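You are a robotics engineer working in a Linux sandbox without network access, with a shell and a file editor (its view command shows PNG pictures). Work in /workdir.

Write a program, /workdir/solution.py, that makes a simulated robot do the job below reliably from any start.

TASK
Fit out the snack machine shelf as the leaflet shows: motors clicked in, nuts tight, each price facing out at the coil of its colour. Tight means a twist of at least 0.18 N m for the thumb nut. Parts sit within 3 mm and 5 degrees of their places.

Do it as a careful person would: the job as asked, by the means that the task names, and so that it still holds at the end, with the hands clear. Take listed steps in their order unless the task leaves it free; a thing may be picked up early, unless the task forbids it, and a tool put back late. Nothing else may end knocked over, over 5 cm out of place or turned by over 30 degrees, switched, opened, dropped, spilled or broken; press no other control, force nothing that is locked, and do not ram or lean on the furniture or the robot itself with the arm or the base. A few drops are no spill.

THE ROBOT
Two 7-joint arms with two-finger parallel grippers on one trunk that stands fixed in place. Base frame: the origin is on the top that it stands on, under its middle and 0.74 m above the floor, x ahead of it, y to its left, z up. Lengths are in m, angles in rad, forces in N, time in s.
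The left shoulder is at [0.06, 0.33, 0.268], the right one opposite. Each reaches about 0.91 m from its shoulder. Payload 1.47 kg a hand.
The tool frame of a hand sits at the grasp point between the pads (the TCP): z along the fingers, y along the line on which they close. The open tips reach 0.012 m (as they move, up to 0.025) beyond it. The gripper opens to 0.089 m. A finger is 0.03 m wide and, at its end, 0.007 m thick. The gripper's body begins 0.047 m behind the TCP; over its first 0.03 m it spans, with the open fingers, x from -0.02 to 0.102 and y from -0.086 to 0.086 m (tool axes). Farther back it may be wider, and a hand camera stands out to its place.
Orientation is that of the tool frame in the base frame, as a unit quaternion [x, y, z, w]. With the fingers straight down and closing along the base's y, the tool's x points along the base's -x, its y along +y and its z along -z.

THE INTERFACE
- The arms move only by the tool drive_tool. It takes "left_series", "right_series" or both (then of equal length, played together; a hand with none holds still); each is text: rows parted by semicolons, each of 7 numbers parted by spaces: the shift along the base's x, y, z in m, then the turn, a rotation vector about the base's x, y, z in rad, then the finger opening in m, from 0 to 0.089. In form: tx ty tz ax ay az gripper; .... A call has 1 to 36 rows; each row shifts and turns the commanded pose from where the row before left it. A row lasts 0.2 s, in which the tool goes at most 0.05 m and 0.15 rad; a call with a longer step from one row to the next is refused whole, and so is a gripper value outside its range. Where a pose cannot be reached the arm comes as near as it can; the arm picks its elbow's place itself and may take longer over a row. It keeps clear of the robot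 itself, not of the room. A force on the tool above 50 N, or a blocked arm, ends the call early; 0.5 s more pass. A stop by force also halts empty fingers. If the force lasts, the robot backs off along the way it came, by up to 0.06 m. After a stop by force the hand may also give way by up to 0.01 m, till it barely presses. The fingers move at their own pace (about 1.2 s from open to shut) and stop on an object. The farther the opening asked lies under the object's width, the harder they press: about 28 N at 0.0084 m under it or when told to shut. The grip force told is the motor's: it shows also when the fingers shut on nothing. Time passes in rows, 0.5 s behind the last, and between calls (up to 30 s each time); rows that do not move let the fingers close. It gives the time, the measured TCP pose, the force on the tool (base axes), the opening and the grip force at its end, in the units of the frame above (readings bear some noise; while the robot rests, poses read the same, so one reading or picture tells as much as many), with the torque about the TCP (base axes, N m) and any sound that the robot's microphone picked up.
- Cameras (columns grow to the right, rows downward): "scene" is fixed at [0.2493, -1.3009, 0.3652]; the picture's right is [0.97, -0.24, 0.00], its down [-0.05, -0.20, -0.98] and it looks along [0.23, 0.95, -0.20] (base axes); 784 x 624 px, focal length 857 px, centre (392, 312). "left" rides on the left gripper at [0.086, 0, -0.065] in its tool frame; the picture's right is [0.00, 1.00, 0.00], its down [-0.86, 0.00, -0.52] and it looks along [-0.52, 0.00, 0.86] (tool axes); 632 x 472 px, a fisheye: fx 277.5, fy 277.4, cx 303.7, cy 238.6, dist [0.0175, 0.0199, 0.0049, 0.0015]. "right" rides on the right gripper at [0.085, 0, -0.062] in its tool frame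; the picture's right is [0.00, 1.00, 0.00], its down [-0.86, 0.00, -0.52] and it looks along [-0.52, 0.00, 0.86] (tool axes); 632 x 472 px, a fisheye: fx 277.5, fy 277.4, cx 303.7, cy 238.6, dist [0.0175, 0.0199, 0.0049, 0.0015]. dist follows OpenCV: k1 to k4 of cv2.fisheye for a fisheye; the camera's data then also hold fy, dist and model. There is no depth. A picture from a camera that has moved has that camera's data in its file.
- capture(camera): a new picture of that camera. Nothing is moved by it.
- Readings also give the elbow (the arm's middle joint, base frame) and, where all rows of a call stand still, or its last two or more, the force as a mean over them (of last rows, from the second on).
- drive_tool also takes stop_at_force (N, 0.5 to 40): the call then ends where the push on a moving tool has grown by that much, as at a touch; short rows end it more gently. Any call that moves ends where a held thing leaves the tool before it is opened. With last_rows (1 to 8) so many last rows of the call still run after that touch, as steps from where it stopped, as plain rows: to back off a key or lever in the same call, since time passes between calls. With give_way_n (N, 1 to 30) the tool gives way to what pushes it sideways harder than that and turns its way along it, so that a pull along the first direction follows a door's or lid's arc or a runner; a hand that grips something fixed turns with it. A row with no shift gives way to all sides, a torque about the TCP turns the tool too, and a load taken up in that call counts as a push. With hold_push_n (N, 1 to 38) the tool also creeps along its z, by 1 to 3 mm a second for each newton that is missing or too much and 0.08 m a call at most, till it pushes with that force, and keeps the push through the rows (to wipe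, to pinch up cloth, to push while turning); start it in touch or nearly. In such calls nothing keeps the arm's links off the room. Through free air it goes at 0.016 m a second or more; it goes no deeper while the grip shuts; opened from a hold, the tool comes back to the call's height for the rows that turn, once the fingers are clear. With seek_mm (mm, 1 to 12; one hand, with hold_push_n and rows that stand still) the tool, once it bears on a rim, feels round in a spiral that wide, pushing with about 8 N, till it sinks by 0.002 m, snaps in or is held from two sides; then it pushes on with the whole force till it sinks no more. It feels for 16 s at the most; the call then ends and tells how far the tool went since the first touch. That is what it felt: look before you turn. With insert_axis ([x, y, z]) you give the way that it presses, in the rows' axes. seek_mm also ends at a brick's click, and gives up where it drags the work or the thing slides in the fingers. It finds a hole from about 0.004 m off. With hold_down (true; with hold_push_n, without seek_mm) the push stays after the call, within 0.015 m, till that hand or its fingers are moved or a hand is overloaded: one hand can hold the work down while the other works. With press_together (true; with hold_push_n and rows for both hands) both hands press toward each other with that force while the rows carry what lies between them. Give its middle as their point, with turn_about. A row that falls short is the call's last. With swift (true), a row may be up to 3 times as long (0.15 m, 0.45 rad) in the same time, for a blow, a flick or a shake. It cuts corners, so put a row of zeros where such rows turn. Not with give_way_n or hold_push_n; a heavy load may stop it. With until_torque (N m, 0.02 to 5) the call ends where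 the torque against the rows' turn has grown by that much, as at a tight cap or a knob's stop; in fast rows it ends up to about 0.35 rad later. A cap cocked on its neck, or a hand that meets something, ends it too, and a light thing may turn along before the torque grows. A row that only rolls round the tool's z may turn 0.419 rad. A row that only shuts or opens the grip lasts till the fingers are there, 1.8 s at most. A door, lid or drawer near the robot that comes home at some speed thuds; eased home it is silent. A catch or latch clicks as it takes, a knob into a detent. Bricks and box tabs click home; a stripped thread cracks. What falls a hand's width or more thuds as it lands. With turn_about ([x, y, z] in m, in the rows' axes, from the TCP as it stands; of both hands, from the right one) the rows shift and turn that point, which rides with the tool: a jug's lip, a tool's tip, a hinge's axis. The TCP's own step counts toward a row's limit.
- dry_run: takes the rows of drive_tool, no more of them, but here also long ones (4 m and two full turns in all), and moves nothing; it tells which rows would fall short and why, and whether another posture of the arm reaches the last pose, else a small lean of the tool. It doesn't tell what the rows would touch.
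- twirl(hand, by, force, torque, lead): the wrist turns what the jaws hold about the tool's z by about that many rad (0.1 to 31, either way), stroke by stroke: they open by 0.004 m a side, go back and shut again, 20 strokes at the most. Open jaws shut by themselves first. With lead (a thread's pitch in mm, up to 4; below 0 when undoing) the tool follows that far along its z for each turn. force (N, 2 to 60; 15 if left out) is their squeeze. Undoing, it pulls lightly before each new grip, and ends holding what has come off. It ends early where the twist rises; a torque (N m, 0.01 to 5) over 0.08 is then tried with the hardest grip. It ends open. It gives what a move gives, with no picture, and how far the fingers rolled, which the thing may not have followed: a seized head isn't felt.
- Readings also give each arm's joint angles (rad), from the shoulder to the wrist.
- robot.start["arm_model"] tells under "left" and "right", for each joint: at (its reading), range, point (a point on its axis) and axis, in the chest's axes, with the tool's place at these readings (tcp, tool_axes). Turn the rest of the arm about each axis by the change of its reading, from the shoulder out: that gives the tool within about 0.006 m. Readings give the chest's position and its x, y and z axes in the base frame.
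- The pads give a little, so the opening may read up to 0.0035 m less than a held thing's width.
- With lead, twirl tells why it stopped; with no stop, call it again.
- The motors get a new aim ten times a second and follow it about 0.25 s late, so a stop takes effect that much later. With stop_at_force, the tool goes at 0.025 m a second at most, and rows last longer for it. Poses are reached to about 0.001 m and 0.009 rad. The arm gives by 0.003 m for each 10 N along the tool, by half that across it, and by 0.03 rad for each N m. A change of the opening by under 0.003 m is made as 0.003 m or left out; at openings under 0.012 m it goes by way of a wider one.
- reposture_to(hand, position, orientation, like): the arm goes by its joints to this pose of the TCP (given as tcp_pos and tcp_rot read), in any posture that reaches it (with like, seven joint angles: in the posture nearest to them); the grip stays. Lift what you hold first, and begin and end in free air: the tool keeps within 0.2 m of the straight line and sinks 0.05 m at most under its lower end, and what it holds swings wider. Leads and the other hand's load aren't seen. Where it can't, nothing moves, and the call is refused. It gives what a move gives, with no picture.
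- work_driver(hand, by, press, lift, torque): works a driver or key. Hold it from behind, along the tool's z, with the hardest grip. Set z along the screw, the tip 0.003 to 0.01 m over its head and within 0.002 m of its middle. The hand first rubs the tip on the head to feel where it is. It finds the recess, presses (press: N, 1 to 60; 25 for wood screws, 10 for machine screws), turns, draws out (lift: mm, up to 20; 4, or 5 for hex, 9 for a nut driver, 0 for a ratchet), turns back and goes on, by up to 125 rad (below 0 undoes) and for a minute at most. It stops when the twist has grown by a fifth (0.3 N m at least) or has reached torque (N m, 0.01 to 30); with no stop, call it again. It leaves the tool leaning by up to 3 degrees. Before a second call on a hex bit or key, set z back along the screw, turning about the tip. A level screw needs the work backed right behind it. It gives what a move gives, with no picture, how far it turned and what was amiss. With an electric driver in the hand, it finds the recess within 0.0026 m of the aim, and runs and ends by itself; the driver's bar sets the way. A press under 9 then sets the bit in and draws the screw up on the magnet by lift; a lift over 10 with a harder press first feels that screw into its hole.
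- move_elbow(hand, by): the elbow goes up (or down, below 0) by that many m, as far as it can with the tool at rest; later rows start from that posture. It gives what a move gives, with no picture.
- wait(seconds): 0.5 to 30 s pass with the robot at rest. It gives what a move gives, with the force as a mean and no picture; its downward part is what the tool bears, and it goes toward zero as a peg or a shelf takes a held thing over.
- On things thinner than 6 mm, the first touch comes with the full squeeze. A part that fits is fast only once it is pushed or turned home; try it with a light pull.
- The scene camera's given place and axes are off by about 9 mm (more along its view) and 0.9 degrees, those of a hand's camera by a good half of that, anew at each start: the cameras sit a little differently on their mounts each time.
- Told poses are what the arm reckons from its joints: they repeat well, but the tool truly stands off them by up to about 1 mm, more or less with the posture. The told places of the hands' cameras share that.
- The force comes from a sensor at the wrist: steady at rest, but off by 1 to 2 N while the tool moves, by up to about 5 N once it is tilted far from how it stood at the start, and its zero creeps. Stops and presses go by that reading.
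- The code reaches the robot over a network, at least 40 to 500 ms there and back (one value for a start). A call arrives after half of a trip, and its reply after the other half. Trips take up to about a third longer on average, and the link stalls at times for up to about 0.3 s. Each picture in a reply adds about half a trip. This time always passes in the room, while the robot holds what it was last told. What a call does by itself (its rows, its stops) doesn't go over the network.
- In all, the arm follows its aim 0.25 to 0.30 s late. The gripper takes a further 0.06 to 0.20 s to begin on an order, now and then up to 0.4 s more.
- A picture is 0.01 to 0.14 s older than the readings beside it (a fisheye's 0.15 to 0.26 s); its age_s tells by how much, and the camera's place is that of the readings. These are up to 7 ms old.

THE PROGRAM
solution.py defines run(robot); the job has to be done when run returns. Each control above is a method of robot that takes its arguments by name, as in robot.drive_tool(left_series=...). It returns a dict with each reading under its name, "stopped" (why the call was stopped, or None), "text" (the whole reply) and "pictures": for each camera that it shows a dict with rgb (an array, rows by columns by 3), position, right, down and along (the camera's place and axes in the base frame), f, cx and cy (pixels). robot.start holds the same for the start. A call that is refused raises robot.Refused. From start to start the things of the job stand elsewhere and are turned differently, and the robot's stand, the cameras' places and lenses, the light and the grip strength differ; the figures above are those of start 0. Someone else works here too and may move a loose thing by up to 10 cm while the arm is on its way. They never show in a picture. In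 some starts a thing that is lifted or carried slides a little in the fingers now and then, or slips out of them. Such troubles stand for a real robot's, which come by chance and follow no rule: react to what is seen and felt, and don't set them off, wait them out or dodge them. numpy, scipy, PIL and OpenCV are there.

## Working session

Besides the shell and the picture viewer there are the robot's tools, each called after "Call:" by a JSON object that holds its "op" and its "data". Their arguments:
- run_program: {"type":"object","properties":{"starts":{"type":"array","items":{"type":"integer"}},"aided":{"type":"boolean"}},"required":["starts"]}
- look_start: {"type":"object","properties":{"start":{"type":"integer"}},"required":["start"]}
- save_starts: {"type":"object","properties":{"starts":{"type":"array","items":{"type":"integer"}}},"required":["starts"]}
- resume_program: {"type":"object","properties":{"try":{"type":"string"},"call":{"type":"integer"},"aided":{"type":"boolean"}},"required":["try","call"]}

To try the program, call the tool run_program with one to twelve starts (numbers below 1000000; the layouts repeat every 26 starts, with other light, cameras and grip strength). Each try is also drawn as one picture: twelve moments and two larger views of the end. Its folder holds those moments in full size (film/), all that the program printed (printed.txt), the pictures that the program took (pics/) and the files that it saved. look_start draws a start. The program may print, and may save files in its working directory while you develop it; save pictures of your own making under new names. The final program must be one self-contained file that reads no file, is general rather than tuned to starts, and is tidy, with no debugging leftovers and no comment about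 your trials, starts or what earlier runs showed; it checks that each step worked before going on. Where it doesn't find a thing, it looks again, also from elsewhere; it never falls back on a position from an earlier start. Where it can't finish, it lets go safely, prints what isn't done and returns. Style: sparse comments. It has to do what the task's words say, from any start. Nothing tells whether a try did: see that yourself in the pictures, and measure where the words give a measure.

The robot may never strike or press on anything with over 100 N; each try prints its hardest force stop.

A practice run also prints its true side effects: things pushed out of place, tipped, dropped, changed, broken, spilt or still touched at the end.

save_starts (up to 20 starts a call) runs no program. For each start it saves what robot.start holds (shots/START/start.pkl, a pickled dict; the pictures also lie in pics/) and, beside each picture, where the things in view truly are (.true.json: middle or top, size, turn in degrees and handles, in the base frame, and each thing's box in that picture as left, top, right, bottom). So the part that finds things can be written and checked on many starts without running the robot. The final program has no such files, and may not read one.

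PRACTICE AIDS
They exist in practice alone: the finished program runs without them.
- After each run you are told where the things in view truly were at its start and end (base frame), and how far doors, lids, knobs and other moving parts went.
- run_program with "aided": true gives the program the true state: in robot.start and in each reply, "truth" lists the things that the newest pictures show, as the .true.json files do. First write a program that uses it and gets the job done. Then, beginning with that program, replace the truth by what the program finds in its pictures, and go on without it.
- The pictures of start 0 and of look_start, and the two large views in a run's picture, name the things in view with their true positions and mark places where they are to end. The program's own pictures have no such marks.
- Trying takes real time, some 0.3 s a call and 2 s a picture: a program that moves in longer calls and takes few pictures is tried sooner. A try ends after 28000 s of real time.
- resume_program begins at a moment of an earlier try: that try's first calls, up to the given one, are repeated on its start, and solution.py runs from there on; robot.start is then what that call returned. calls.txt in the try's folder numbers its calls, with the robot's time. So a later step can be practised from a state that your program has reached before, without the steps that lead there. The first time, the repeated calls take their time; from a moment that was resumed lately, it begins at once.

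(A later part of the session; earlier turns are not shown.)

```bash
cd /workdir && cat src/f_view.py src/g_find.py
```

```text
# ---------------------------------------------------------------- cameras

MOUNT = frame(Rotation.from_matrix([[0, -0.856, -0.517], [1, 0, 0], [0, -0.517, 0.856]]).as_matrix(), (0.08635, 0, -0.0652))
UNSEEN = 255


class Camera:
    """A fisheye on a hand. Its place on the mount is corrected from its own pictures."""

    def __init__(self, picture):
        self.focal = np.array([picture['f'], picture['fy']], np.float32)
        self.centre = np.array([picture['cx'], picture['cy']], np.float32)
        self.bend = np.array(picture['dist'], np.float32)
        self.size = np.array(picture['rgb'].shape[1::-1])
        self.error, self.doubt, self.masks, self.wood = np.zeros(6), 0.012, {}, None
        grid = (np.dstack(np.meshgrid(*(np.arange(0.5, n, 2) for n in self.size))) - self.centre) / self.focal
        self.grid_shape, grid = grid.shape[:2], grid.reshape(-1, 2)
        angles = np.linspace(0, 1.6, 400)
        angle = np.interp(norm(grid), self.spread(angles), angles)
        self.rays = np.c_[unit(grid) * np.sin(angle)[:, None], np.cos(angle)].astype(np.float32)
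        self.rim = norm(grid) > 1.1

    @property
    def mount(self):
        return MOUNT @ twist(self.error)

    def spread(self, angle):
        s, k = angle * angle, self.bend
        return angle * (1 + s * (k[0] + s * (k[1] + s * (k[2] + s * k[3]))))

    def project(self, P):
        r = np.maximum(np.hypot(P[..., 0], P[..., 1]), 1e-9)
        return P[..., :2] * (self.spread(np.minimum(np.arctan2(r, P[..., 2]), 1.7)) / r)[..., None] * self.focal + self.centre

    def cells(self, pixels):
        """The half-size grid cell of each pixel; those outside fall on the rim."""
        column, row = (pixels[..., 0] * 0.5).astype(np.int32), (pixels[..., 1] * 0.5).astype(np.int32)
        rows, columns = self.grid_shape
        return np.where((column > 1) & (column < columns - 2) & (row > 1) & (row < rows - 2), row * columns + column, 0)

    def cast(self, solids, T, grown=0.0):
        """Depth and colour, over the half-size grid, of solids that stand at T in the camera's frame."""
        depth, colour = np.full(len(self.rays), np.inf, np.float32), np.zeros(len(self.rays), np.uint8)
        grid = np.arange(len(self.rays)).reshape(self.grid_shape)
        for s in solids:
            pixels = self.project(carry(T, s.outline)) / 2
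            pad = 2 + grown * 1800
            low, high = np.maximum(pixels.min(0) - pad, 0).astype(int), np.maximum(pixels.max(0) + pad, 0).astype(int)
            cells = grid[low[1]:high[1], low[0]:high[0]].ravel()
            normals = s.planes[:, :3] @ T[:3, :3].T
            slope = normals.astype(np.float32) @ self.rays[cells].T
            slope[np.abs(slope) < 1e-9] = 1e-9
            cut = (normals @ T[:3, 3] - s.planes[:, 3] + grown).astype(np.float32)[:, None] / slope
            enter, leave = np.where(slope < 0, cut, 0).max(0), np.where(slope > 0, cut, np.inf).min(0)
            hit = (enter < leave) & (enter < depth[cells])
            depth[cells[hit]], colour[cells[hit]] = enter[hit], s.colour
        cells = np.flatnonzero(depth < np.inf).astype(np.int32)
        return cells, depth[cells], colour[cells]

    def hand(self, opening):
        key = round(opening / MM), self.doubt
        if key not in self.masks:
            boxes = hand_boxes(opening) / MM
            boxes[8, 0, 1] = 27
            self.masks[key] = self.cast([box(*b, BLACK) for b in boxes[:9]], inv(self.mount), self.doubt)[:2]
        return self.masks[key]


class View:
    def __init__(self, camera, picture, arm):
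        self.camera, self.arm, self.opening = camera, arm, float(arm.read('opening'))
        told = frame(Rotation.from_matrix(np.c_[picture['right'], picture['down'], picture['along']]).as_matrix(),
                     picture['position']) @ inv(MOUNT)
        self.told = arm.pose @ twist(untwist(inv(arm.pose) @ told) * (0.3, 0.3, 0.3, 0.7, 0.7, 0.7))
        self.error, self.layers, self.tints, self.edges = np.zeros(6), {}, None, None
        self.image = cv2.GaussianBlur(picture['rgb'], (0, 0), 0.6)

    @property
    def tool(self):
        return self.told @ twist(self.error)

    @property
    def pose(self):
        return self.tool @ self.camera.mount

    def seen(self, thing):
        """A thing's pose in the camera's frame."""
        if thing.arm is None:
            return inv(self.pose) @ thing.pose
        return inv(self.camera.mount) @ thing.pose if thing.arm is self.arm else inv(self.pose) @ thing.arm.pose @ thing.pose

    @staticmethod
    def weight(kind, T):
        """Keeps a near view from drowning the others."""
        return norm(T[..., :3, :3] @ kind.mark + T[..., :3, 3]) / 0.3

    def scenery(self, things, hand=True):
        """Depth and colour of what is known to be in the picture, the hand included."""
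        camera = self.camera
        depth, colour = np.full(len(camera.rays), 9.0, np.float32), np.full(len(camera.rays), WOOD, np.uint8)
        for thing in things:
            T = self.seen(thing)
            if thing not in self.layers or np.abs(self.layers[thing][0] - T).max() > 0.0015:
                self.layers[thing] = T, camera.cast(thing.kind.shape.solids, T)
            cells, depths, colours = self.layers[thing][1]
            front = depths < depth[cells]
            depth[cells[front]], colour[cells[front]] = depths[front], colours[front]
        if hand:
            cells, depths = camera.hand(self.opening)
            front = depths < depth[cells]
            depth[cells[front]], colour[cells[front]] = depths[front], UNSEEN
        depth[camera.rim], colour[camera.rim] = 0, UNSEEN
        return depth, colour

    def edges_near(self, pixels, along, reach):
        """The offset across each edge to the best step in the picture, and how clear that step is."""
        across = np.c_[-along[:, 1], along[:, 0]]
        steps = np.arange(-reach - 1, reach + 1.01, 0.5)
        profile = 0
        for slide in (-1.2, 0, 1.2):
            grid = ((pixels + slide * along)[:, None] + steps[:, None] * across[:, None]).astype(np.float32)
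            profile = profile + cv2.remap(self.image, grid, None, cv2.INTER_CUBIC).astype(np.float32) / 3
        slope, steps = norm(profile[:, 2:] - profile[:, :-2]), steps[1:-1]
        peak = (slope[:, 1:-1] >= slope[:, 2:]) & (slope[:, 1:-1] > slope[:, :-2])
        merit = np.where(peak, np.sqrt(slope[:, 1:-1]) * np.exp(-0.5 * (steps[1:-1] / (0.8 * reach)) ** 2), 0)
        best, rows = merit.argmax(1) + 1, np.arange(len(pixels))
        a, b, c = slope[rows, best - 1], slope[rows, best], slope[rows, best + 1]
        clear = np.clip((b - 4) / 14, 0, 1) * peak.any(1)
        return across, np.where(clear > 0, steps[best] + 0.25 * (a - c) / np.minimum(a - 2 * b + c, -1e-6), 0), clear


# ---------------------------------------------------------------- fitting shapes to edges

LYING = np.array([0.02, 0.02, 1e-5, 1e-4, 1e-4, 0.3])
FREE = np.array([0.02, 0.02, 0.02, 0.3, 0.3, 0.3])
WOBBLE = np.array([2e-4, 2e-4, 2e-4, 7e-4, 7e-4, 7e-4])
MOUNTING = np.array([0.01, 0.01, 0.015, 0.015, 0.015, 0.015])


def outline(view, shape, T, depth):
    """Visible edge points of a shape at T in the camera's frame: points, tangents and which lie on its outline."""
    eye = inv(T)[:3, 3]
    facing = (np.einsum('nkd,nd->nk', shape.sides, unit(eye - shape.points)) > 0.02).sum(1)
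    pick = np.where(shape.sharp, facing > 0, facing == 1)
    points, tangents, outer = shape.points[pick], shape.tangents[pick], facing[pick] == 1
    if len(shape.wire):
        runs = shape.wire_runs
        aside = np.cross(runs, unit(eye - shape.wire))
        pick = norm(aside) > 0.5
        points = np.vstack([points] + [shape.wire[pick] + s * shape.wire_radius * unit(aside[pick]) for s in (1, -1)])
        tangents, outer = np.vstack([tangents, runs[pick], runs[pick]]), np.r_[outer, np.ones(2 * pick.sum(), bool)]
    P = carry(T, points)
    pick = np.flatnonzero(norm(P) < depth[view.camera.cells(view.camera.project(P))] + 0.004)
    pick = pick[~shape.hides(eye, points[pick])]
    return points[pick], tangents[pick], outer[pick]


class Sighting:
    """A thing's edges in one view, as far as they lie before the depth of everything else."""

    def __init__(self, thing, view, depth):
        self.thing, self.view = thing, view
        self.depth = cv2.erode(depth.reshape(view.camera.grid_shape), np.ones((3, 3), np.uint8)).ravel()
        self.chosen, self.slack = None, 0.02 if thing.kind is SHELF else 0.004

    def measure(self, reach):
        T, camera = self.view.seen(self.thing), self.view.camera
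        if self.chosen is None or np.abs(self.chosen[0] - T)[:3].max() > self.slack:
            self.chosen = T, outline(self.view, self.thing.kind.shape, T, self.depth)
        self.points, tangents, self.outer = self.chosen[1]
        if not len(self.points):
            return False
        self.P = carry(T, self.points)
        pixels = camera.project(self.P)
        run = (camera.project(self.P + 1e-4 * tangents @ T[:3, :3].T) - pixels) / 1e-4
        across, self.offset, self.clear = self.view.edges_near(pixels, unit(run), reach)
        self.length = norm(run) * self.thing.kind.shape.step
        self.pull = np.stack([((camera.project(self.P + 1e-5 * e) - pixels) * across).sum(1) / 1e-5 for e in (X, Y, Z)], 1)
        return True

    def support(self):
        """Edge length in pixels that the picture bears out, and the length there is."""
        if not self.measure(1.5):
            return 0.0, 0.0
        length = self.length * np.where(self.outer, 1.0, 0.4)
        return (length * np.minimum(2 * self.clear, 1) * np.exp(-(self.offset / 0.9) ** 2)).sum(), length.sum()


def sight(thing, view, things):
    return Sighting(thing, view, view.scenery([t for t in things if t is not thing])[0])


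def fit(sightings, freedom, reaches, views=(), cameras=()):
    """Moves the things in freedom, each within its spread, and the given views and cameras until the edges meet."""
    keys = [*freedom, *views, *cameras]
    blocks = {key: slice(6 * i, 6 * i + 6) for i, key in enumerate(keys)}
    prior = np.concatenate([*freedom.values()] + [WOBBLE] * len(views) + [MOUNTING] * len(cameras)) ** -2.0
    state = np.concatenate([np.zeros(6 * len(freedom))] + [gear.error for gear in keys[len(freedom):]])
    for reach in reaches:
        terms = []
        for s in sightings:
            if not s.measure(reach):
                continue
            view, thing, parts = s.view, s.thing, {}
            if thing in freedom:
                pull = s.pull @ (view.seen(thing) @ inv(thing.pose))[:3, :3]
                parts[thing] = np.c_[pull, np.cross(carry(thing.pose, s.points) - thing.middle, pull)]
            if view in views and thing.arm is not view.arm:
                pull = s.pull @ view.camera.mount[:3, :3].T
                parts[view] = -np.c_[pull, np.cross(carry(view.camera.mount, s.P), pull)]
            if view.camera in cameras:
                parts[view.camera] = -np.c_[s.pull, np.cross(s.P, s.pull)]
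            if parts:
                terms.append((np.r_[tuple(blocks[k] for k in parts)], np.hstack(list(parts.values())),
                              s.offset, s.clear * np.minimum(s.length / 3, 1)))
        step = np.zeros(len(state))
        for k in range(5):
            normal, target = np.diag(prior), -prior * state
            for columns, J, offset, weight in terms:
                weighted = J.T * weight / (1 + ((offset - J @ step[columns]) / max(0.5, 0.7 * reach * 0.7 ** k)) ** 2) ** 2
                normal[np.ix_(columns, columns)] += weighted @ J
                target[columns] += weighted @ offset
            step = np.linalg.solve(normal, target)
        state += step
        for t in freedom:
            t.pose = shift(*t.middle) @ twist(step[blocks[t]]) @ shift(*-t.middle) @ t.pose
        for gear in keys[len(freedom):]:
            gear.error = state[blocks[gear]].copy()


def finger_sighting(view):
    fingers = Thing(Kind('fingers', BLACK, finger_shape(view.opening)), np.eye(4))
    fingers.arm = view.arm
    sighting = Sighting(fingers, view, view.scenery([], hand=False)[0])
    points, tangents, outer = outline(view, fingers.kind.shape, inv(MOUNT), sighting.depth)
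    keep = outer & (points[:, 2] > tip(view.opening) - 0.026)
    sighting.chosen, sighting.slack = (np.eye(4), (points[keep], tangents[keep], outer[keep])), np.inf
    return sighting


def centre_on_fingers(camera, views):
    """Finds the camera's shift on its mount from the dark outline of the fingers."""
    span = np.arange(-10, 11) * 0.002
    shifts = np.array(list(itertools.product(span, span, 1.5 * span)), np.float32)
    merit = np.zeros(len(shifts))
    for view in views:
        sighting = finger_sighting(view)
        points, tangents, _ = sighting.chosen[1]
        outward = unit(np.cross(tangents, MOUNT[:3, 3] - points)) * 0.8 * MM
        outward[sighting.thing.kind.shape.hides(MOUNT[:3, 3], 2 * (points + outward / 4) - MOUNT[:3, 3])] *= -1
        light = cv2.GaussianBlur(np.log(view.image.mean(2, dtype=np.float32) + 12), (0, 0), 1.2)
        for part in np.array_split(np.arange(len(shifts)), 8):
            outside, inside = (cv2.remap(light, camera.project(carry(inv(MOUNT), points + s * outward).astype(np.float32)
                                                               - shifts[part, None]), None, cv2.INTER_LINEAR) for s in (1, -1))
            merit[part] += np.clip(outside - inside, -0.3, 0.8).sum(1)
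    camera.error, camera.doubt = np.r_[shifts[merit.argmax()], 0, 0, 0], 0.003


# ---------------------------------------------------------------- finding things

WORK_AREA = (-0.3, -1.0), (1.05, 0.65)
# Per colour, against the table's: warmth, its rise with shade, its spread, greenness, its spread, range of lightness.
PALETTE = np.array([
    (0.0, 0.28, 0.035, 0.002, 0.012, -0.3, 0.15), (-0.27, 0.04, 0.03, -0.03, 0.01, -1.9, -0.35),
    (-0.2, 0.03, 0.035, -0.03, 0.01, -2.2, -1.0), (-0.065, 0.07, 0.035, -0.01, 0.012, -0.7, -0.05),
    (-0.23, 0.13, 0.04, -0.02, 0.014, -0.5, 0.15), (-0.17, 0.15, 0.05, -0.02, 0.014, -0.5, 0.25),
    (0.0, 0.2, 0.06, 0.01, 0.014, -1.0, 0.1), (-0.95, 0.2, 0.13, -0.115, 0.02, -1.4, -0.2),
    (0.85, 0.0, 0.11, -0.36, 0.05, -1.4, -0.4), (1.0, 0.0, 0.13, 0.36, 0.06, -1.1, -0.2),
    (-0.03, 0.0, 0.1, 0.46, 0.08, -1.5, -0.4)], np.float32)


def tints(pixels, wood):
    """How well each pixel matches each colour, as eight times its log odds against the best."""
    r, g, b = np.log((pixels + 10) / (wood + 10)).astype(np.float32).T[:, :, None]
    warm, rise, warm_spread, green, green_spread, low, high = PALETTE.T
    light = (r + g + b) / 3
    blur = 1 + np.clip(-light, 0, 1.2)
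    off = (((r - b - warm + rise * np.maximum(light, -1.2)) / (warm_spread * blur)) ** 2
           + ((g - (r + b) / 2 - green) / (green_spread * blur)) ** 2
           + ((light - np.clip(light, low, high)) / 0.25) ** 2)
    odds = -4 * np.log1p(off / 5) - 0.5 * np.log(warm_spread * green_spread * (high - low + 0.5))
< truncated lines 284-305 >
... 3).astype(np.float32)
    r, g, b = np.log(pixels + 10).T
    wooden = bare & (pixels[:, 1] > 110) & (np.abs(r - b - 0.33) < 0.17) & (np.abs(g - (r + b) / 2 - 0.04) < 0.08)
    if wooden.sum() > 2500 or view.camera.wood is None:
        view.camera.wood = np.median(pixels[wooden if wooden.any() else bare], axis=0)
    view.tints, view.edges = tints(pixels, view.camera.wood), grain(view.image)


def overhead(view, grid):
    """For a level grid of points: their cells in a view, their distances and the edges there as seen from above."""
    P = carry(inv(view.pose), grid).astype(np.float32)
    pixels = view.camera.project(P)
    cells = view.camera.cells(pixels)
    across = np.sqrt(view.edges[0][cells] @ np.complex64((1, 1j)))
    dy, dx = ((d @ np.complex64((1, -1j)) * across).real for d in np.gradient(pixels, axis=(0, 1)))
    return cells, norm(P), np.abs(across) ** 2 * np.exp(2j * np.arctan2(dy, dx))


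def table_sides(views, bases):
    """The four sides of the table top, each as an outward normal and its distance from the origin."""
    step = 0.005
    grid = np.dstack(np.meshgrid(np.arange(-0.6, 1.5, step), np.arange(-1.5, 1.2, step), 0.0))
    votes, field, weight = 0, 0, 0.1
    for view in views:
        cells, far, edges = overhead(view, grid)
        odds, trust = view.tints / 8, (view.scenery([])[1][cells] != UNSEEN) / far ** 2
        votes = votes + trust * np.tanh((odds[:, WOOD] - np.delete(odds, [WOOD, IVORY, GREY], 1).max(1)) / 2)[cells]
        field, weight = field + trust * edges, weight + trust
    rows, columns = np.nonzero(np.abs(field / weight)[5:-5, 5:-5] > 0.05) + np.array([[5], [5]])
    points, field, wooden = grid[rows, columns, :2], (field / weight)[rows, columns], votes / weight > 0.3

    def side(normal):
        right, up = np.round(4 * normal).astype(int)
        strength = np.clip((field * np.conj(normal @ (1, 1j)) ** 2).real, 0, 0.16) * wooden[rows - up, columns - right]
        profile = np.convolve(np.bincount(((points @ normal + 2.5) * 1000).astype(int), strength, 5000), np.ones(12), 'same')
        profile[:int(((bases @ normal).max() + 2.54) * 1000)] = 0
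        last = np.flatnonzero(profile >= 0.45 * profile.max()).max()
        return *normal, (last - 30 + profile[last - 30:last + 1].argmax()) / 1000 - 2.5, profile.max()

    options = np.array([[side(n) for n in ring(1, 4, phase=phase)] for phase in np.arange(0, 1, 1 / 120)])
    return options[options[..., 3].sum(1).argmax(), :, :3]


def within(sides, points, margin=0.0):
    return (points[..., :2] @ sides[:, :2].T < sides[:, 2] - margin).all(-1)


def nudged(poses, centre, steps):
    """Poses shifted and turned, each about its own copy of a point."""
    turns = Rotation.from_rotvec(steps[:, 3:]).as_matrix()
    arms, out = poses[:, :3, :3] @ centre, poses.copy()
    out[:, :3, :3] = turns @ poses[:, :3, :3]
    out[:, :3, 3] += steps[:, :3] + arms - out[:, :3, :3] @ centre
    return out


def apart(kind, A, B):
    """How far two poses of a kind differ, as the largest shift of its corners."""
    corners = corners_of(kind.bounds[None])
    return min(norm(carry(A, corners) - carry(B @ twin, corners)).max() for twin in kind.twins)


class Search:
    """Looks for one more thing in some views, given the others."""

    def __init__(self, views, others, sides, arm=None):
        self.views, self.others, self.sides, self.arm = views, others, sides, arm
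        self.random, self.layers = np.random.default_rng(0), []
        for view in views:
            depth, colour = view.scenery(others)
            known = (colour != UNSEEN) & ((depth < 9) | within(sides, ground(view)))
            behind = np.take_along_axis(view.tints, np.where(known, colour, 0)[:, None].astype(int), 1)
            gain = np.tanh((view.tints - np.maximum(behind, -32).astype(np.float32)) / 24) * known[:, None]
            self.layers.append((view, depth, gain.astype(np.float16)))

    def seeds(self, kind, heights, count, near=None):
        """Places where the kind's colour shows and is not yet accounted for."""
        step = kind.mark_size / 3
        low, high = WORK_AREA if near is None else (near[:2] - 0.16, near[:2] + 0.16)
        grid = np.stack(np.meshgrid(heights, *(np.arange(a, b, step) for a, b in zip(low, high)), indexing='ij'), -1)
        points = grid.reshape(-1, 3)[:, [1, 2, 0]]
        total, weight = np.zeros(len(points)), np.full(len(points), 3.0)
        for view, depth, gain in self.layers:
            P = carry(inv(view.pose), points)
            cells = view.camera.cells(view.camera.project(P))
            trust = (norm(P) < depth[cells] + 0.004) / (norm(P) ** 2 + 0.05)
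            total, weight = total + trust * np.maximum(gain[cells, kind.colour], 0), weight + trust
        merit = (within(self.sides, points) * (total / weight) ** 2).reshape(grid.shape[:3])
        merit = np.array([cv2.GaussianBlur(level, (0, 0), 1.3) for level in merit]).ravel()
        found = []
        while len(found) < count and merit.max() > (0.15 * found[0][1] if found else 0.002):
            found.append((points[merit.argmax()], merit.max()))
            merit[norm(points - found[-1][0]) < 1.5 * kind.mark_size] = -1
        return [point for point, _ in found]

    def traces(self, kind, rest, count, near=None):
        """Poses at which the edges of the kind's top show, for things that are much like the table in colour."""
        step, points = 0.003, carry(rest, kind.shape.points)
        top = points[:, 2] > points[:, 2].max() - 0.5 * MM
        height, runs = points[top, 2].mean(), kind.shape.tangents[top] @ rest[:3, :3].T
        low, high = (WORK_AREA if near is None else (near[:2] - 0.25, near[:2] + 0.25))
        grid = np.dstack(np.meshgrid(*(np.arange(a, b, step) for a, b in zip(low, high)), height))
        field, weight = 0, 3.0
        for view, depth, _ in self.layers:
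            cells, far, lines = overhead(view, grid)
            trust = (far < depth[cells]) / (far ** 2 + 0.05)
            field, weight = field + trust * lines, weight + trust
        field = field / weight * within(self.sides, grid)
        radius = int(norm(points[:, :2]).max() / step) + 2
        best, yaws, found = np.full(field.shape, -np.inf), np.zeros(field.shape), []
        for yaw in np.radians(np.arange(0, 360, 4)):
            columns, rows = np.round(carry(turn(Z, yaw), points[top])[:, :2] / step).astype(int).T + radius
            stencil = np.zeros((2 * radius + 1, 2 * radius + 1), complex)
            np.add.at(stencil, (rows, columns), -(unit(runs) @ (1, 1j, 0) * np.exp(1j * yaw)) ** 2)
            merit = sum(cv2.filter2D(part(field).astype(np.float32), -1, part(stencil).astype(np.float32))
                        for part in (np.real, np.imag))
            yaws[merit > best], best = yaw, np.maximum(merit, best)
        for _ in range(count):
            row, column = np.unravel_index(best.argmax(), best.shape)
            centre = planar(*grid[row, column, :2], yaws[row, column])
            found += [centre @ turn(Z, half) @ rest for half in (0, np.pi)]
            best[max(row - 3, 0):row + 4, max(column - 3, 0):column + 4] = -1
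        return found

    def rough(self, kind, poses, slack):
        """A quick merit for many poses, blind to what a thing hides of itself."""
        shape, merit = kind.shape, np.zeros(len(poses))
        every, each = len(shape.patches) // 110 + 1, len(shape.points) // 110 + 1
        faces, colours = shape.patches[::every], shape.patch_colours[::every]
        lines = np.vstack([shape.points[::each], shape.wire[::2]])
        tangents = np.vstack([shape.tangents[::each], shape.wire_runs[::2]])
        points = np.vstack([faces, lines, lines + tangents * 2 * MM]).astype(np.float32)
        sides, sharp = shape.sides[::each], shape.sharp[::each]
        for view, depth, gain in self.layers:
            T = ((inv(view.camera.mount) if self.arm else inv(view.pose)) @ poses).astype(np.float32)
            eye = -np.einsum('nd,ndk->nk', T[:, :3, 3], T[:, :3, :3])
            P = points @ T[:, :3, :3].transpose(0, 2, 1) + T[:, None, :3, 3]
            far, pixels = np.sqrt(np.einsum('nkd,nkd->nk', P, P)), view.camera.project(P)
            cells = view.camera.cells(pixels[:, :-len(lines)])
            seen = far[:, :-len(lines)] < depth[cells] + 0.004
            a, b = len(faces), len(faces) + len(lines)
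            facing = np.maximum(eye @ shape.patch_normals[::every].T - (faces * shape.patch_normals[::every]).sum(1), 0)
            area = facing / far[:, :a] ** 3 * every * (2 * shape.step * view.camera.focal[0]) ** 2
            turned = sum(eye @ n.T > (n * shape.points[::each]).sum(1) for n in (sides[:, 0], sides[:, 1]))
            length = np.c_[np.where(turned == 1, 1, 0.4 * (turned == 2) * sharp) * each * shape.step,
                           np.full((len(poses), len(shape.wire[::2])), 0.012)] / (2 * MM)
            u, v = np.moveaxis(pixels[:, b:] - pixels[:, a:b], -1, 0)
            field = view.edges[np.searchsorted((1.5, 5), slack * view.camera.focal[0] / np.median(far[:, 0]))][cells[:, a:]]
            match = ((v * v - u * u) * field[..., 0] - 2 * u * v * field[..., 1]) / (np.hypot(u, v) + 1e-6)
            merit += (0.004 / kind.mark_size * (seen[:, :a] * area * gain[cells[:, :a], colours]).sum(1)
                      + (seen[:, a:] * length * match).sum(1)) * view.weight(kind, T)
        return merit

    def climb(self, kind, poses, spread, keep):
        """Random ascent from many poses; gives the best ones that differ from each other."""
        slack = max(spread[:3].max(), 0.5 * spread[3:].max() * kind.shape.radius)
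        merit = np.concatenate([self.rough(kind, poses[i:i + 500], slack) for i in range(0, len(poses), 500)])
        scales = np.geomspace(1, 0.0006 / slack, int(2.6 * np.log(slack / 0.0004)) + 1)
        for scale, count in zip(scales, np.geomspace(90, 10, len(scales))):
            poses = self.distinct(kind, poses, merit, max(count, keep))
            tries = int(np.clip(300 / len(poses), 10, 40))
            steps = self.random.normal(size=(len(poses), tries, 6)) * spread * scale
            steps[:, 0] = 0
            trials = nudged(np.repeat(poses, tries, 0), kind.mark, steps.reshape(-1, 6))
            merit = self.rough(kind, trials, slack * scale).reshape(len(poses), tries)
            poses, merit = trials[np.arange(len(poses)) * tries + merit.argmax(1)], merit.max(1)
        return self.distinct(kind, poses, merit, keep)

    @staticmethod
    def distinct(kind, poses, merit, count):
        marks = corners_of(kind.bounds[None])[[0, 3, 5, 6]] if len(kind.twins) < 3 else np.array([(0, 0, 0), (0, 0, 0.02)])
        marks = marks @ poses[:, :3, :3].transpose(0, 2, 1) + poses[:, None, :3, 3]
        chosen, merit = [], merit.copy()
        while len(chosen) < count and merit.max() > -np.inf:
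            chosen.append(merit.argmax())
            merit[norm(marks - marks[chosen[-1]]).max(1) < min(0.35 * kind.mark_size, 0.012)] = -np.inf
        return poses[chosen]

    def judge(self, kind, pose, freedom, reaches=(3, 2, 1.5)):
        """Fits a thing to the edges; gives it with its merit and the share of its edges and colour that show."""
        thing = Thing(kind, pose)
        thing.arm = self.arm
        sightings = [Sighting(thing, view, depth) for view, depth, _ in self.layers]
        fit(sightings, {thing: freedom}, reaches)
        sums = np.zeros(4)
        for s, (view, depth, gain) in zip(sightings, self.layers):
            T = view.seen(thing)
            cells, depths, colours = view.camera.cast(kind.shape.solids, T)
            front = depths < depth[cells] + 0.002
            sums += np.r_[s.support(), 4 * gain[cells[front], colours[front]].sum(dtype=float), 4 * front.sum()] * view.weight(kind, T)
        thing.merit = sums[0] - 0.3 * sums[1] + 0.004 / kind.mark_size * sums[2]
        thing.edge_share, thing.colour_share, thing.extent = sums[0] / (sums[1] + 8), sums[2] / (sums[3] + 30), sums[1]
        return thing

    def near(self, kind, poses, spread, freedom, keep=3):
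        """The likeliest thing near any of the poses."""
        things = [self.judge(kind, pose, freedom) for pose in [*self.climb(kind, np.array(poses), spread, keep), poses[0]]]
        return max(things, key=lambda t: t.merit)

    def best(self, kind, poses, spread, freedom):
        """The same, with its lead over the ways to mistake it."""
        first = self.near(kind, poses, spread, freedom, 4)
        others = [moved(T, (0, 0, kind.foot(first.pose) - kind.foot(T))) for T in first.pose @ np.reshape(kind.mixups, (-1, 4, 4))]
        others = self.climb(kind, np.array(others), spread / 3, len(others)) if others else []
        things = sorted([first] + [self.judge(kind, pose, freedom) for pose in others], key=lambda t: -t.merit)
        things[0].lead = things[0].merit - (things[1].merit if things[1:] else 0)
        return things[0]

    def guesses(self, kind, rests, near, lifts=(0,)):
        if kind.colour == GREY:
            return [pose for rest in rests for lift in lifts for pose in self.traces(kind, moved(rest, lift * Z), 30, near)], 0.004, 0.03
        heights = np.unique(np.round([carry(rest, kind.mark)[2] + lift for rest in rests for lift in lifts], 2))
        step = np.clip(0.012 / kind.shape.radius, 0.12, 0.3)
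        poses = [planar(*seed[:2], yaw) @ moved(rest, (*-mark[:2], min(lifts, key=lambda lift: abs(mark[2] + lift - seed[2]))))
                 for seed in self.seeds(kind, heights, 4, near) for yaw in np.arange(0, 2 * np.pi / len(kind.twins), step)
                 for rest in rests for mark in [carry(rest, kind.mark)]]
        return poses, 0.3 * kind.mark_size, 0.7 * step

    def lying(self, kind, rests, near=None, shelf=None, haunts=()):
        """The likeliest thing of a kind that lies in one of the given ways, on the table or on the shelf."""
        poses, slack, swing = self.guesses(kind, rests, near)
        if shelf:
            poses = [moved(T, FLOOR * MM * Z * (np.abs(carry(inv(shelf.pose) @ T, kind.shape.middle)[:2]) < (0.11, 0.125)).all())
                     for T in poses]
        poses = [*haunts, *poses]
        return self.best(kind, poses, np.array([slack, slack, 0, 0, 0, swing]), LYING) if poses else None

    def tumbled(self, kind, near, lying):
        """The likeliest thing of a kind in any pose, as when it has fallen onto others."""
        poses, slack, swing = self.guesses(kind, kind.rests, near, (0.01, 0.03, 0.05))
        poses = np.repeat([*poses, *[lying.pose] * 20] if lying else poses, 4, axis=0)
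        if not len(poses):
            return None
        poses = nudged(poses, kind.mark, self.random.normal(size=(len(poses), 6)) * (0, 0, 0.004, 0.3, 0.3, 0))
        found = self.best(kind, poses, np.array([slack, slack, slack, 0.15, 0.15, max(swing, 0.1)]), FREE)
        found.tilted = True
        return found if kind.foot(found.pose) > -0.003 else None
```

```bash
cd /workdir && cat src/h_cell.py
```

```text
# ---------------------------------------------------------------- keeping track of the table

SURVEY = (('right', 0.36, -0.56, -38, 0.2, 0.089), ('left', 0.42, -0.02, -45, 0.5, 0.089),
          ('left', 0.16, -0.05, -75, 0.1, 0.089), ('left', 0.39, 0.12, -30, 0.1, 0.03), ('left', 0.3, 0.19, -40, -0.15, 0.089),
          ('right', 0.55, -0.52, -15, 0.5, 0.06), ('right', 0.53, -0.24, 10, 0.5, 0.03), ('right', 0.37, -0.12, 35, 0.2, 0.089))
SURVEY_HEIGHT, OVER_LEAFLET, OVER_PARTS = 0.32, 0.27, 0.075
TOUCH_UP = np.array([0.002, 0.002, 1e-5, 1e-4, 1e-4, 0.03])
SLIDING = np.array([0.003, 0.0004, 0.003, 0.005, 0.08, 0.005])


def plausible(thing):
    return (thing is not None and thing.edge_share > 0.42 and thing.extent > 40
            and (thing.kind.colour == GREY or thing.colour_share > 0.05))


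def certain(thing):
    return plausible(thing) and thing.edge_share > 0.5 and thing.lead > max(30, 0.04 * thing.merit)


def walls_round(sides, back):
    """The walls stand close behind the table and a little way off its ends."""
    facing = sides[:, :2] @ back
    return (sides + np.where(facing > 0.7, 0.025, 0.12)[:, None] * Z)[facing > -0.7]


class Table:
    """The arms, what they have seen, and where things are taken to be."""

    def __init__(self, robot):
        self.robot, self.state = robot, dict(robot.start)
        self.arms = {name: Arm(robot, self.state, name) for name in ('left', 'right')}
        self.things = [Thing(MAST, np.eye(4))] + [arm.column for arm in self.arms.values()]
        self.parts, self.views, self.shelf, self.stocked = [], [], None, False
        self.sides = self.walls = np.zeros((0, 3))

    def other(self, arm):
        return next(a for a in self.arms.values() if a is not arm)

    def known(self, but=None):
        return [t for t in self.things if not t.lost and t is not but]

    def around(self, arm, but=None, idle_arm=True):
        clouds = [carry(t.pose, t.kind.shape.cloud) for t in self.known(but) if t.arm is None and t is not arm.column]
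        if idle_arm:
            clouds.append(self.other(arm).cloud())
        unknown = not self.stocked or any(t.lost for t in self.parts)
        floor = OVER_LEAFLET if not len(self.walls) else OVER_PARTS if unknown else 0.0
        return Surroundings(np.vstack(clouds), carry(arm.column.pose, COLUMN.shape.cloud), floor, self.walls)

    def go(self, arm, goal, jaw=None):
        q, cost = arm.postures([goal])
        if cost[0] == np.inf:
            raise Snag('out of reach')
        arm.travel(self.around(arm), goal, q[0], jaw)

    def make_way(self, arm, postures):
        """Folds the other arm away from where this one is about to go."""
        other, stops = self.other(arm), np.array([arm.joints, *postures])
        sweep = np.vstack([arm.cloud(q) for a, b in zip(stops, stops[1:]) for q in np.linspace(a, b, 7)])
        tree = cKDTree(np.vstack([sweep, sweep + 0.08 * Z]))

        def crowding(q):
            return np.exp(-tree.query(other.cloud(q))[0] / 0.025).sum()

        now = crowding(other.joints)
        if now < 0.3:
            return
        around, parks = self.around(other), []
        for T, q, strain in self.parks(other):
            cost = crowding(q) + 0.05 * (strain + np.abs(q - other.joints).sum())
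            if cost < now - 0.1 and around.hand_gap(T, 0.089) > 0.02:
                parks.append((cost, T, q))
        for _, T, q in sorted(parks, key=lambda park: park[0])[:25]:
            if other.way(around, T, q, 0.089):
                return other.travel(around, T, q)

    def parks(self, arm):
        """Poses high up near the arm's own shoulder, with their joint angles and strain."""
        poses = [hanging((*(arm.chain.shoulder[:2] + radius * ring(1, 1, phase=angle / 2 / np.pi)[0]), height), angle + side)
                 for radius, height in ((0.26, 0.33), (0.2, 0.42), (0.32, 0.44))
                 for angle in np.radians(range(-165, 180, 15)) for side in (-1.3, 0, 1.3)]
        room = Surroundings(np.zeros((1, 3)), np.zeros((1, 3)), 0.0, self.walls)
        return [(T, q, strain) for T, q, strain in zip(poses, *arm.postures(poses))
                if strain < np.inf and room.links_gap(arm.links(q))[0] > 0.008]

    def snap(self, arm):
        arm.call('wait', seconds=0.5)
        picture = self.robot.capture(camera=arm.name)['pictures'][arm.name]
        arm.camera = arm.camera or Camera(picture)
        view = View(arm.camera, picture, arm)
        floor = ground(view)
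        develop(view, (view.scenery(self.known())[0] == 9) & within(self.sides, floor) & (norm(floor - (0.35, -0.2)) < 0.6))
        self.views = self.views[-17:] + [view]
        return view

    def look(self, point, distance=0.2, facing=np.zeros(3), arm=None, jaw=0.089):
        """Takes a picture of a point from a new side, along the facing axis if it can."""
        seen = [unit(point - v.pose[:3, 3]) * min(1, 1.4 * distance / norm(point - v.pose[:3, 3]))
                for v in self.views if arm in (None, v.arm)]
        poses, merits = [], []
        for yaw, lean in itertools.product(np.arange(16) * np.pi / 8, (-0.35, -0.05, 0.3)):
            T = hanging((0, 0, 0), yaw, lean)
            eye = T @ MOUNT @ turn(X, 0.15)
            poses.append(moved(T, point - eye[:3, 2] * distance - eye[:3, 3]))
            place = point - eye[:3, 2] * distance
            hidden = any(t.kind.shape.hides(carry(inv(t.pose), place), carry(inv(t.pose), [point - 0.06 * eye[:3, 2]]))[0]
                         for t in self.known() if t.arm is None)
            merits.append(6 * abs(eye[:3, 2] @ facing) - 10 * hidden
                          - sum(5 * (d @ d) * np.exp(-norm(unit(d) - eye[:3, 2]) ** 2 / 0.3) for d in seen))
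        options = []
        for a in [arm] if arm else [a for a in self.arms.values() if not a.load]:
            joints, costs = a.postures(poses)
            costs += 0.15 * np.abs(joints - a.joints).max(1) + 2 * norm(a.aim[:3, 3] - point) - merits
            options += [(cost, a, T, q) for cost, T, q in zip(costs, poses, joints) if cost < np.inf]
        arounds = {a: self.around(a, idle_arm=False) for a in self.arms.values()}
        for _, a, T, q in sorted(options, key=lambda option: option[0]):
            if (arounds[a].hand_gap(T, 0.089) > 0.012 and arounds[a].links_gap(a.links(q))[0] > 0.015
                    and a.way(arounds[a], T, q, 0.089)):
                self.make_way(a, [q])
                a.travel(self.around(a), T, q, jaw)
                return self.snap(a)
        if distance > 0.5:
            raise Snag('no place to look from')
        return self.look(point, distance + 0.06, facing, arm, jaw)

    def blind_spot(self, near):
        """The place on the table that has been seen worst, favouring those near a point."""
        grid = np.dstack(np.meshgrid(*(np.arange(a, b, 0.03) for a, b in zip(*WORK_AREA)), 0.03))
        reach = np.min([norm(grid[..., :2] - arm.chain.shoulder[:2]) for arm in self.arms.values()], axis=0)
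        need = within(self.sides, grid, 0.03) * (reach < 0.85) / (1 if near is None else 1 + (norm(grid - near) / 0.07) ** 3)
        for view in self.views:
            P = carry(inv(view.pose), grid)
            cells = view.camera.cells(view.camera.project(P))
            shown = 0.3 * ~view.camera.rim[cells] + 0.7 * (norm(P) < view.scenery(self.known())[0][cells])
            need = need * np.exp(-2 * shown * np.minimum(0.3 / norm(P), 1) ** 3)
        return grid.reshape(-1, 3)[cv2.GaussianBlur(need, (0, 0), 1.5).argmax()]

    def search(self, thing, near):
        kind, search = thing.kind, Search(self.views, self.known(), self.sides)
        if not self.stocked:
            return search.lying(kind, [shift(0, 0, 5 * MM)] + kind.rests[1:] if kind in TAGS.values() else kind.rests)
        found = search.lying(kind, kind.rests, near, self.shelf, thing.haunts)
        tumbled = search.tumbled(kind, near, found)
        return tumbled if tumbled and (not found or tumbled.merit > found.merit + 0.15 * abs(found.merit) + 15) else found

    def locate(self, thing, near=None, looks=9):
        """Finds a lost thing, looking again from other sides until it is sure of it."""
        kind = thing.kind
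        for attempt in range(looks + 1):
            found = self.search(thing, near if attempt < 5 else None) if self.views else None
            if certain(found) or plausible(found) and attempt >= 3:
                thing.pose, thing.lost, thing.tilted = found.pose, False, found.tilted
                return
            if attempt == looks:
                raise Snag(f'cannot find the {kind.name}')
            if plausible(found) or found and found.edge_share > 0.3 and attempt % 2:
                self.look(found.middle, 0.15 + 0.5 * kind.shape.radius, found.pose[:3, np.ptp(kind.bounds, axis=1).argmin()])
            else:
                self.look(self.blind_spot(near), 0.22)

    def lose(self, thing, *views):
        thing.lost, thing.seat, self.views = True, None, list(views)

    def refit(self, thing, view):
        """Touches up the pose of a thing at rest from one view; tells whether it is still about there."""
        spread = TOUCH_UP + thing.tilted * np.array([0, 0, 0.001, 0.02, 0.02, 0])
        found = Search([view], self.known(thing), self.sides).near(thing.kind, [thing.pose], spread, spread / 5)
        if plausible(found):
            thing.pose = found.pose
        return plausible(found)

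    def audit(self, view, but=None):
        """Marks the loose parts as lost that are not where this view should show them."""
        for thing in self.parts:
            if thing is not but and thing.seat is None and thing.arm is None and not thing.lost \
                    and norm(thing.middle - view.pose[:3, 3]) < 0.3:
                found = Search([view], self.known(thing), self.sides).judge(thing.kind, thing.pose, TOUCH_UP / 3)
                if found.extent > 150 and found.edge_share < 0.25:
                    self.lose(thing, view)

    def gauge_load(self, view):
        """Measures how the held part sits in the fingers."""
        thing = view.arm.load
        search = Search([view], self.known(thing), self.sides, view.arm)
        spread = SLIDING + (len(thing.kind.shape.wire) > 0) * np.array([0, 0, 0, 0.03, 0, 0.03])
        kept = search.judge(thing.kind, thing.pose, spread / 20)
        slid = search.near(thing.kind, [thing.pose], spread, spread / 10)
        thing.pose = (slid if slid.merit > kept.merit + 0.12 * abs(kept.merit) + 5 else kept).pose

    def gauge_shelf(self, view):
        """Touches up the pose of the shelf, and with it those of the parts in it."""
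        for slack in (0, 0.005, 0.03):
            if slack:
                others = [t for t in self.known(self.shelf) if t.seat is None]
                self.shelf.pose = Search([view], others, self.sides).near(
                    SHELF, [self.shelf.pose] * 60, np.array([slack, slack, 0, 0, 0, 5 * slack]), TOUCH_UP).pose
                self.seat_parts()
            sighting = sight(self.shelf, view, self.known())
            fit([sighting], {self.shelf: TOUCH_UP / 3}, (4, 3, 2, 1.5), [view])
            self.seat_parts()
            borne, length = sighting.support()
            self.share = borne / (length + 1)
            if borne > 0.33 * length:
                return
        self.lose(self.shelf, view)
        raise Snag('the shelf has moved')

    def follow_shelf(self):
        seated = [t for t in self.parts if t.seat is not None]
        for attempt in range(4):
            self.look(self.shelf.pose[:3, 3], 0.28)
            found = Search(self.views, [t for t in self.known() if t not in seated], self.sides).near(
                SHELF, [self.shelf.pose] * 200, np.array([0.05, 0.05, 0, 0, 0, 0.2]), LYING)
            if attempt and found.edge_share > 0.3:
                self.shelf.pose, self.shelf.lost = found.pose, False
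                return self.gauge_shelf(self.views[-1])
        raise Snag('cannot find the shelf')

    def seat_parts(self):
        for thing in self.parts:
            if thing.seat is not None:
                thing.pose = self.shelf.pose @ thing.seat

    def inspect(self, thing, view):
        """Measures how far a fitted part is off its seat."""
        spread = np.array([0.002, 0.002, 0.002, 0.03, 0.03, 0.03])
        return Search([view], self.known(thing), self.sides).near(thing.kind, [thing.pose], spread, spread / 3)

    def add(self, kind, pose=None):
        thing = Thing(kind, np.eye(4) if pose is None else pose)
        if pose is None:
            self.locate(thing)
        self.things.append(thing)
        return thing

    def calibrate(self, reaches, views=()):
        """Fits the shelf and the cameras' mounts together; tells how much of the shelf's edges then shows."""
        sightings = [sight(self.shelf, view, self.known()) for view in self.views]
        fit(sightings + [finger_sighting(view) for view in self.views], {self.shelf: LYING}, reaches, views,
            [arm.camera for arm in self.arms.values()])
        borne, length = np.sum([s.support() for s in sightings], axis=0)
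        return borne / (length + 1)

    def survey(self):
        for arm in self.arms.values():
            arm.glide(moved(arm.aim, (0, 0, max(SURVEY_HEIGHT - arm.aim[2, 3], 0))))
        for name, x, y, yaw, lean, jaw in SURVEY:
            self.go(self.arms[name], hanging((x, y, SURVEY_HEIGHT), np.radians(yaw), lean), jaw)
            self.snap(self.arms[name])

    def find_shelf(self):
        for attempt in range(4):
            for arm in self.arms.values():
                centre_on_fingers(arm.camera, [view for view in self.views if view.arm is arm])
            self.sides = table_sides(self.views, np.array([arm.chain.shoulder[:2] for arm in self.arms.values()]))
            self.shelf = Search(self.views, self.known(), self.sides).lying(SHELF, SHELF.rests)
            if self.shelf and self.calibrate((6, 5, 4, 3, 2)) > 0.42:
                break
            self.look(self.shelf.middle if self.shelf and attempt % 2 == 0 else self.blind_spot(None), 0.4)
        else:
            raise Snag('cannot find the shelf')
        self.things.append(self.shelf)
        leaflet = self.add(LEAFLET)
        self.walls = walls_round(self.sides, leaflet.pose[:2, 1])
        for name, jaw in itertools.product(('right', 'left'), (0.089, 0.045, 0.014)):
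            self.look(self.shelf.pose[:3, 3], 0.23, Z, self.arms[name], jaw)
        self.calibrate((4, 3, 2, 1.5, 1.5), self.views)
        for arm in self.arms.values():
            arm.camera.doubt = 0.0015

    def take_stock(self):
        self.parts = [self.add(kind) for kind in (*COILS.values(), MOTOR, MOTOR, MOTOR, *TAGS.values(), COVER, NUT, NUT)]
        tags = [t for t in self.parts if t.kind in TAGS.values()]
        self.add(HOLDER, planar(*np.median([t.middle[:2] for t in tags], axis=0), heading(tags[0].pose)))
        rack = self.add(FULL_RACK)
        rack.kind = RACK
        self.parts += [self.add(DIVIDER, rack.pose @ shift(x * MM, 0, 8 * MM)) for x in (-22, 22)]
        for view in self.views:
            view.layers.clear()
        self.stocked = True
```

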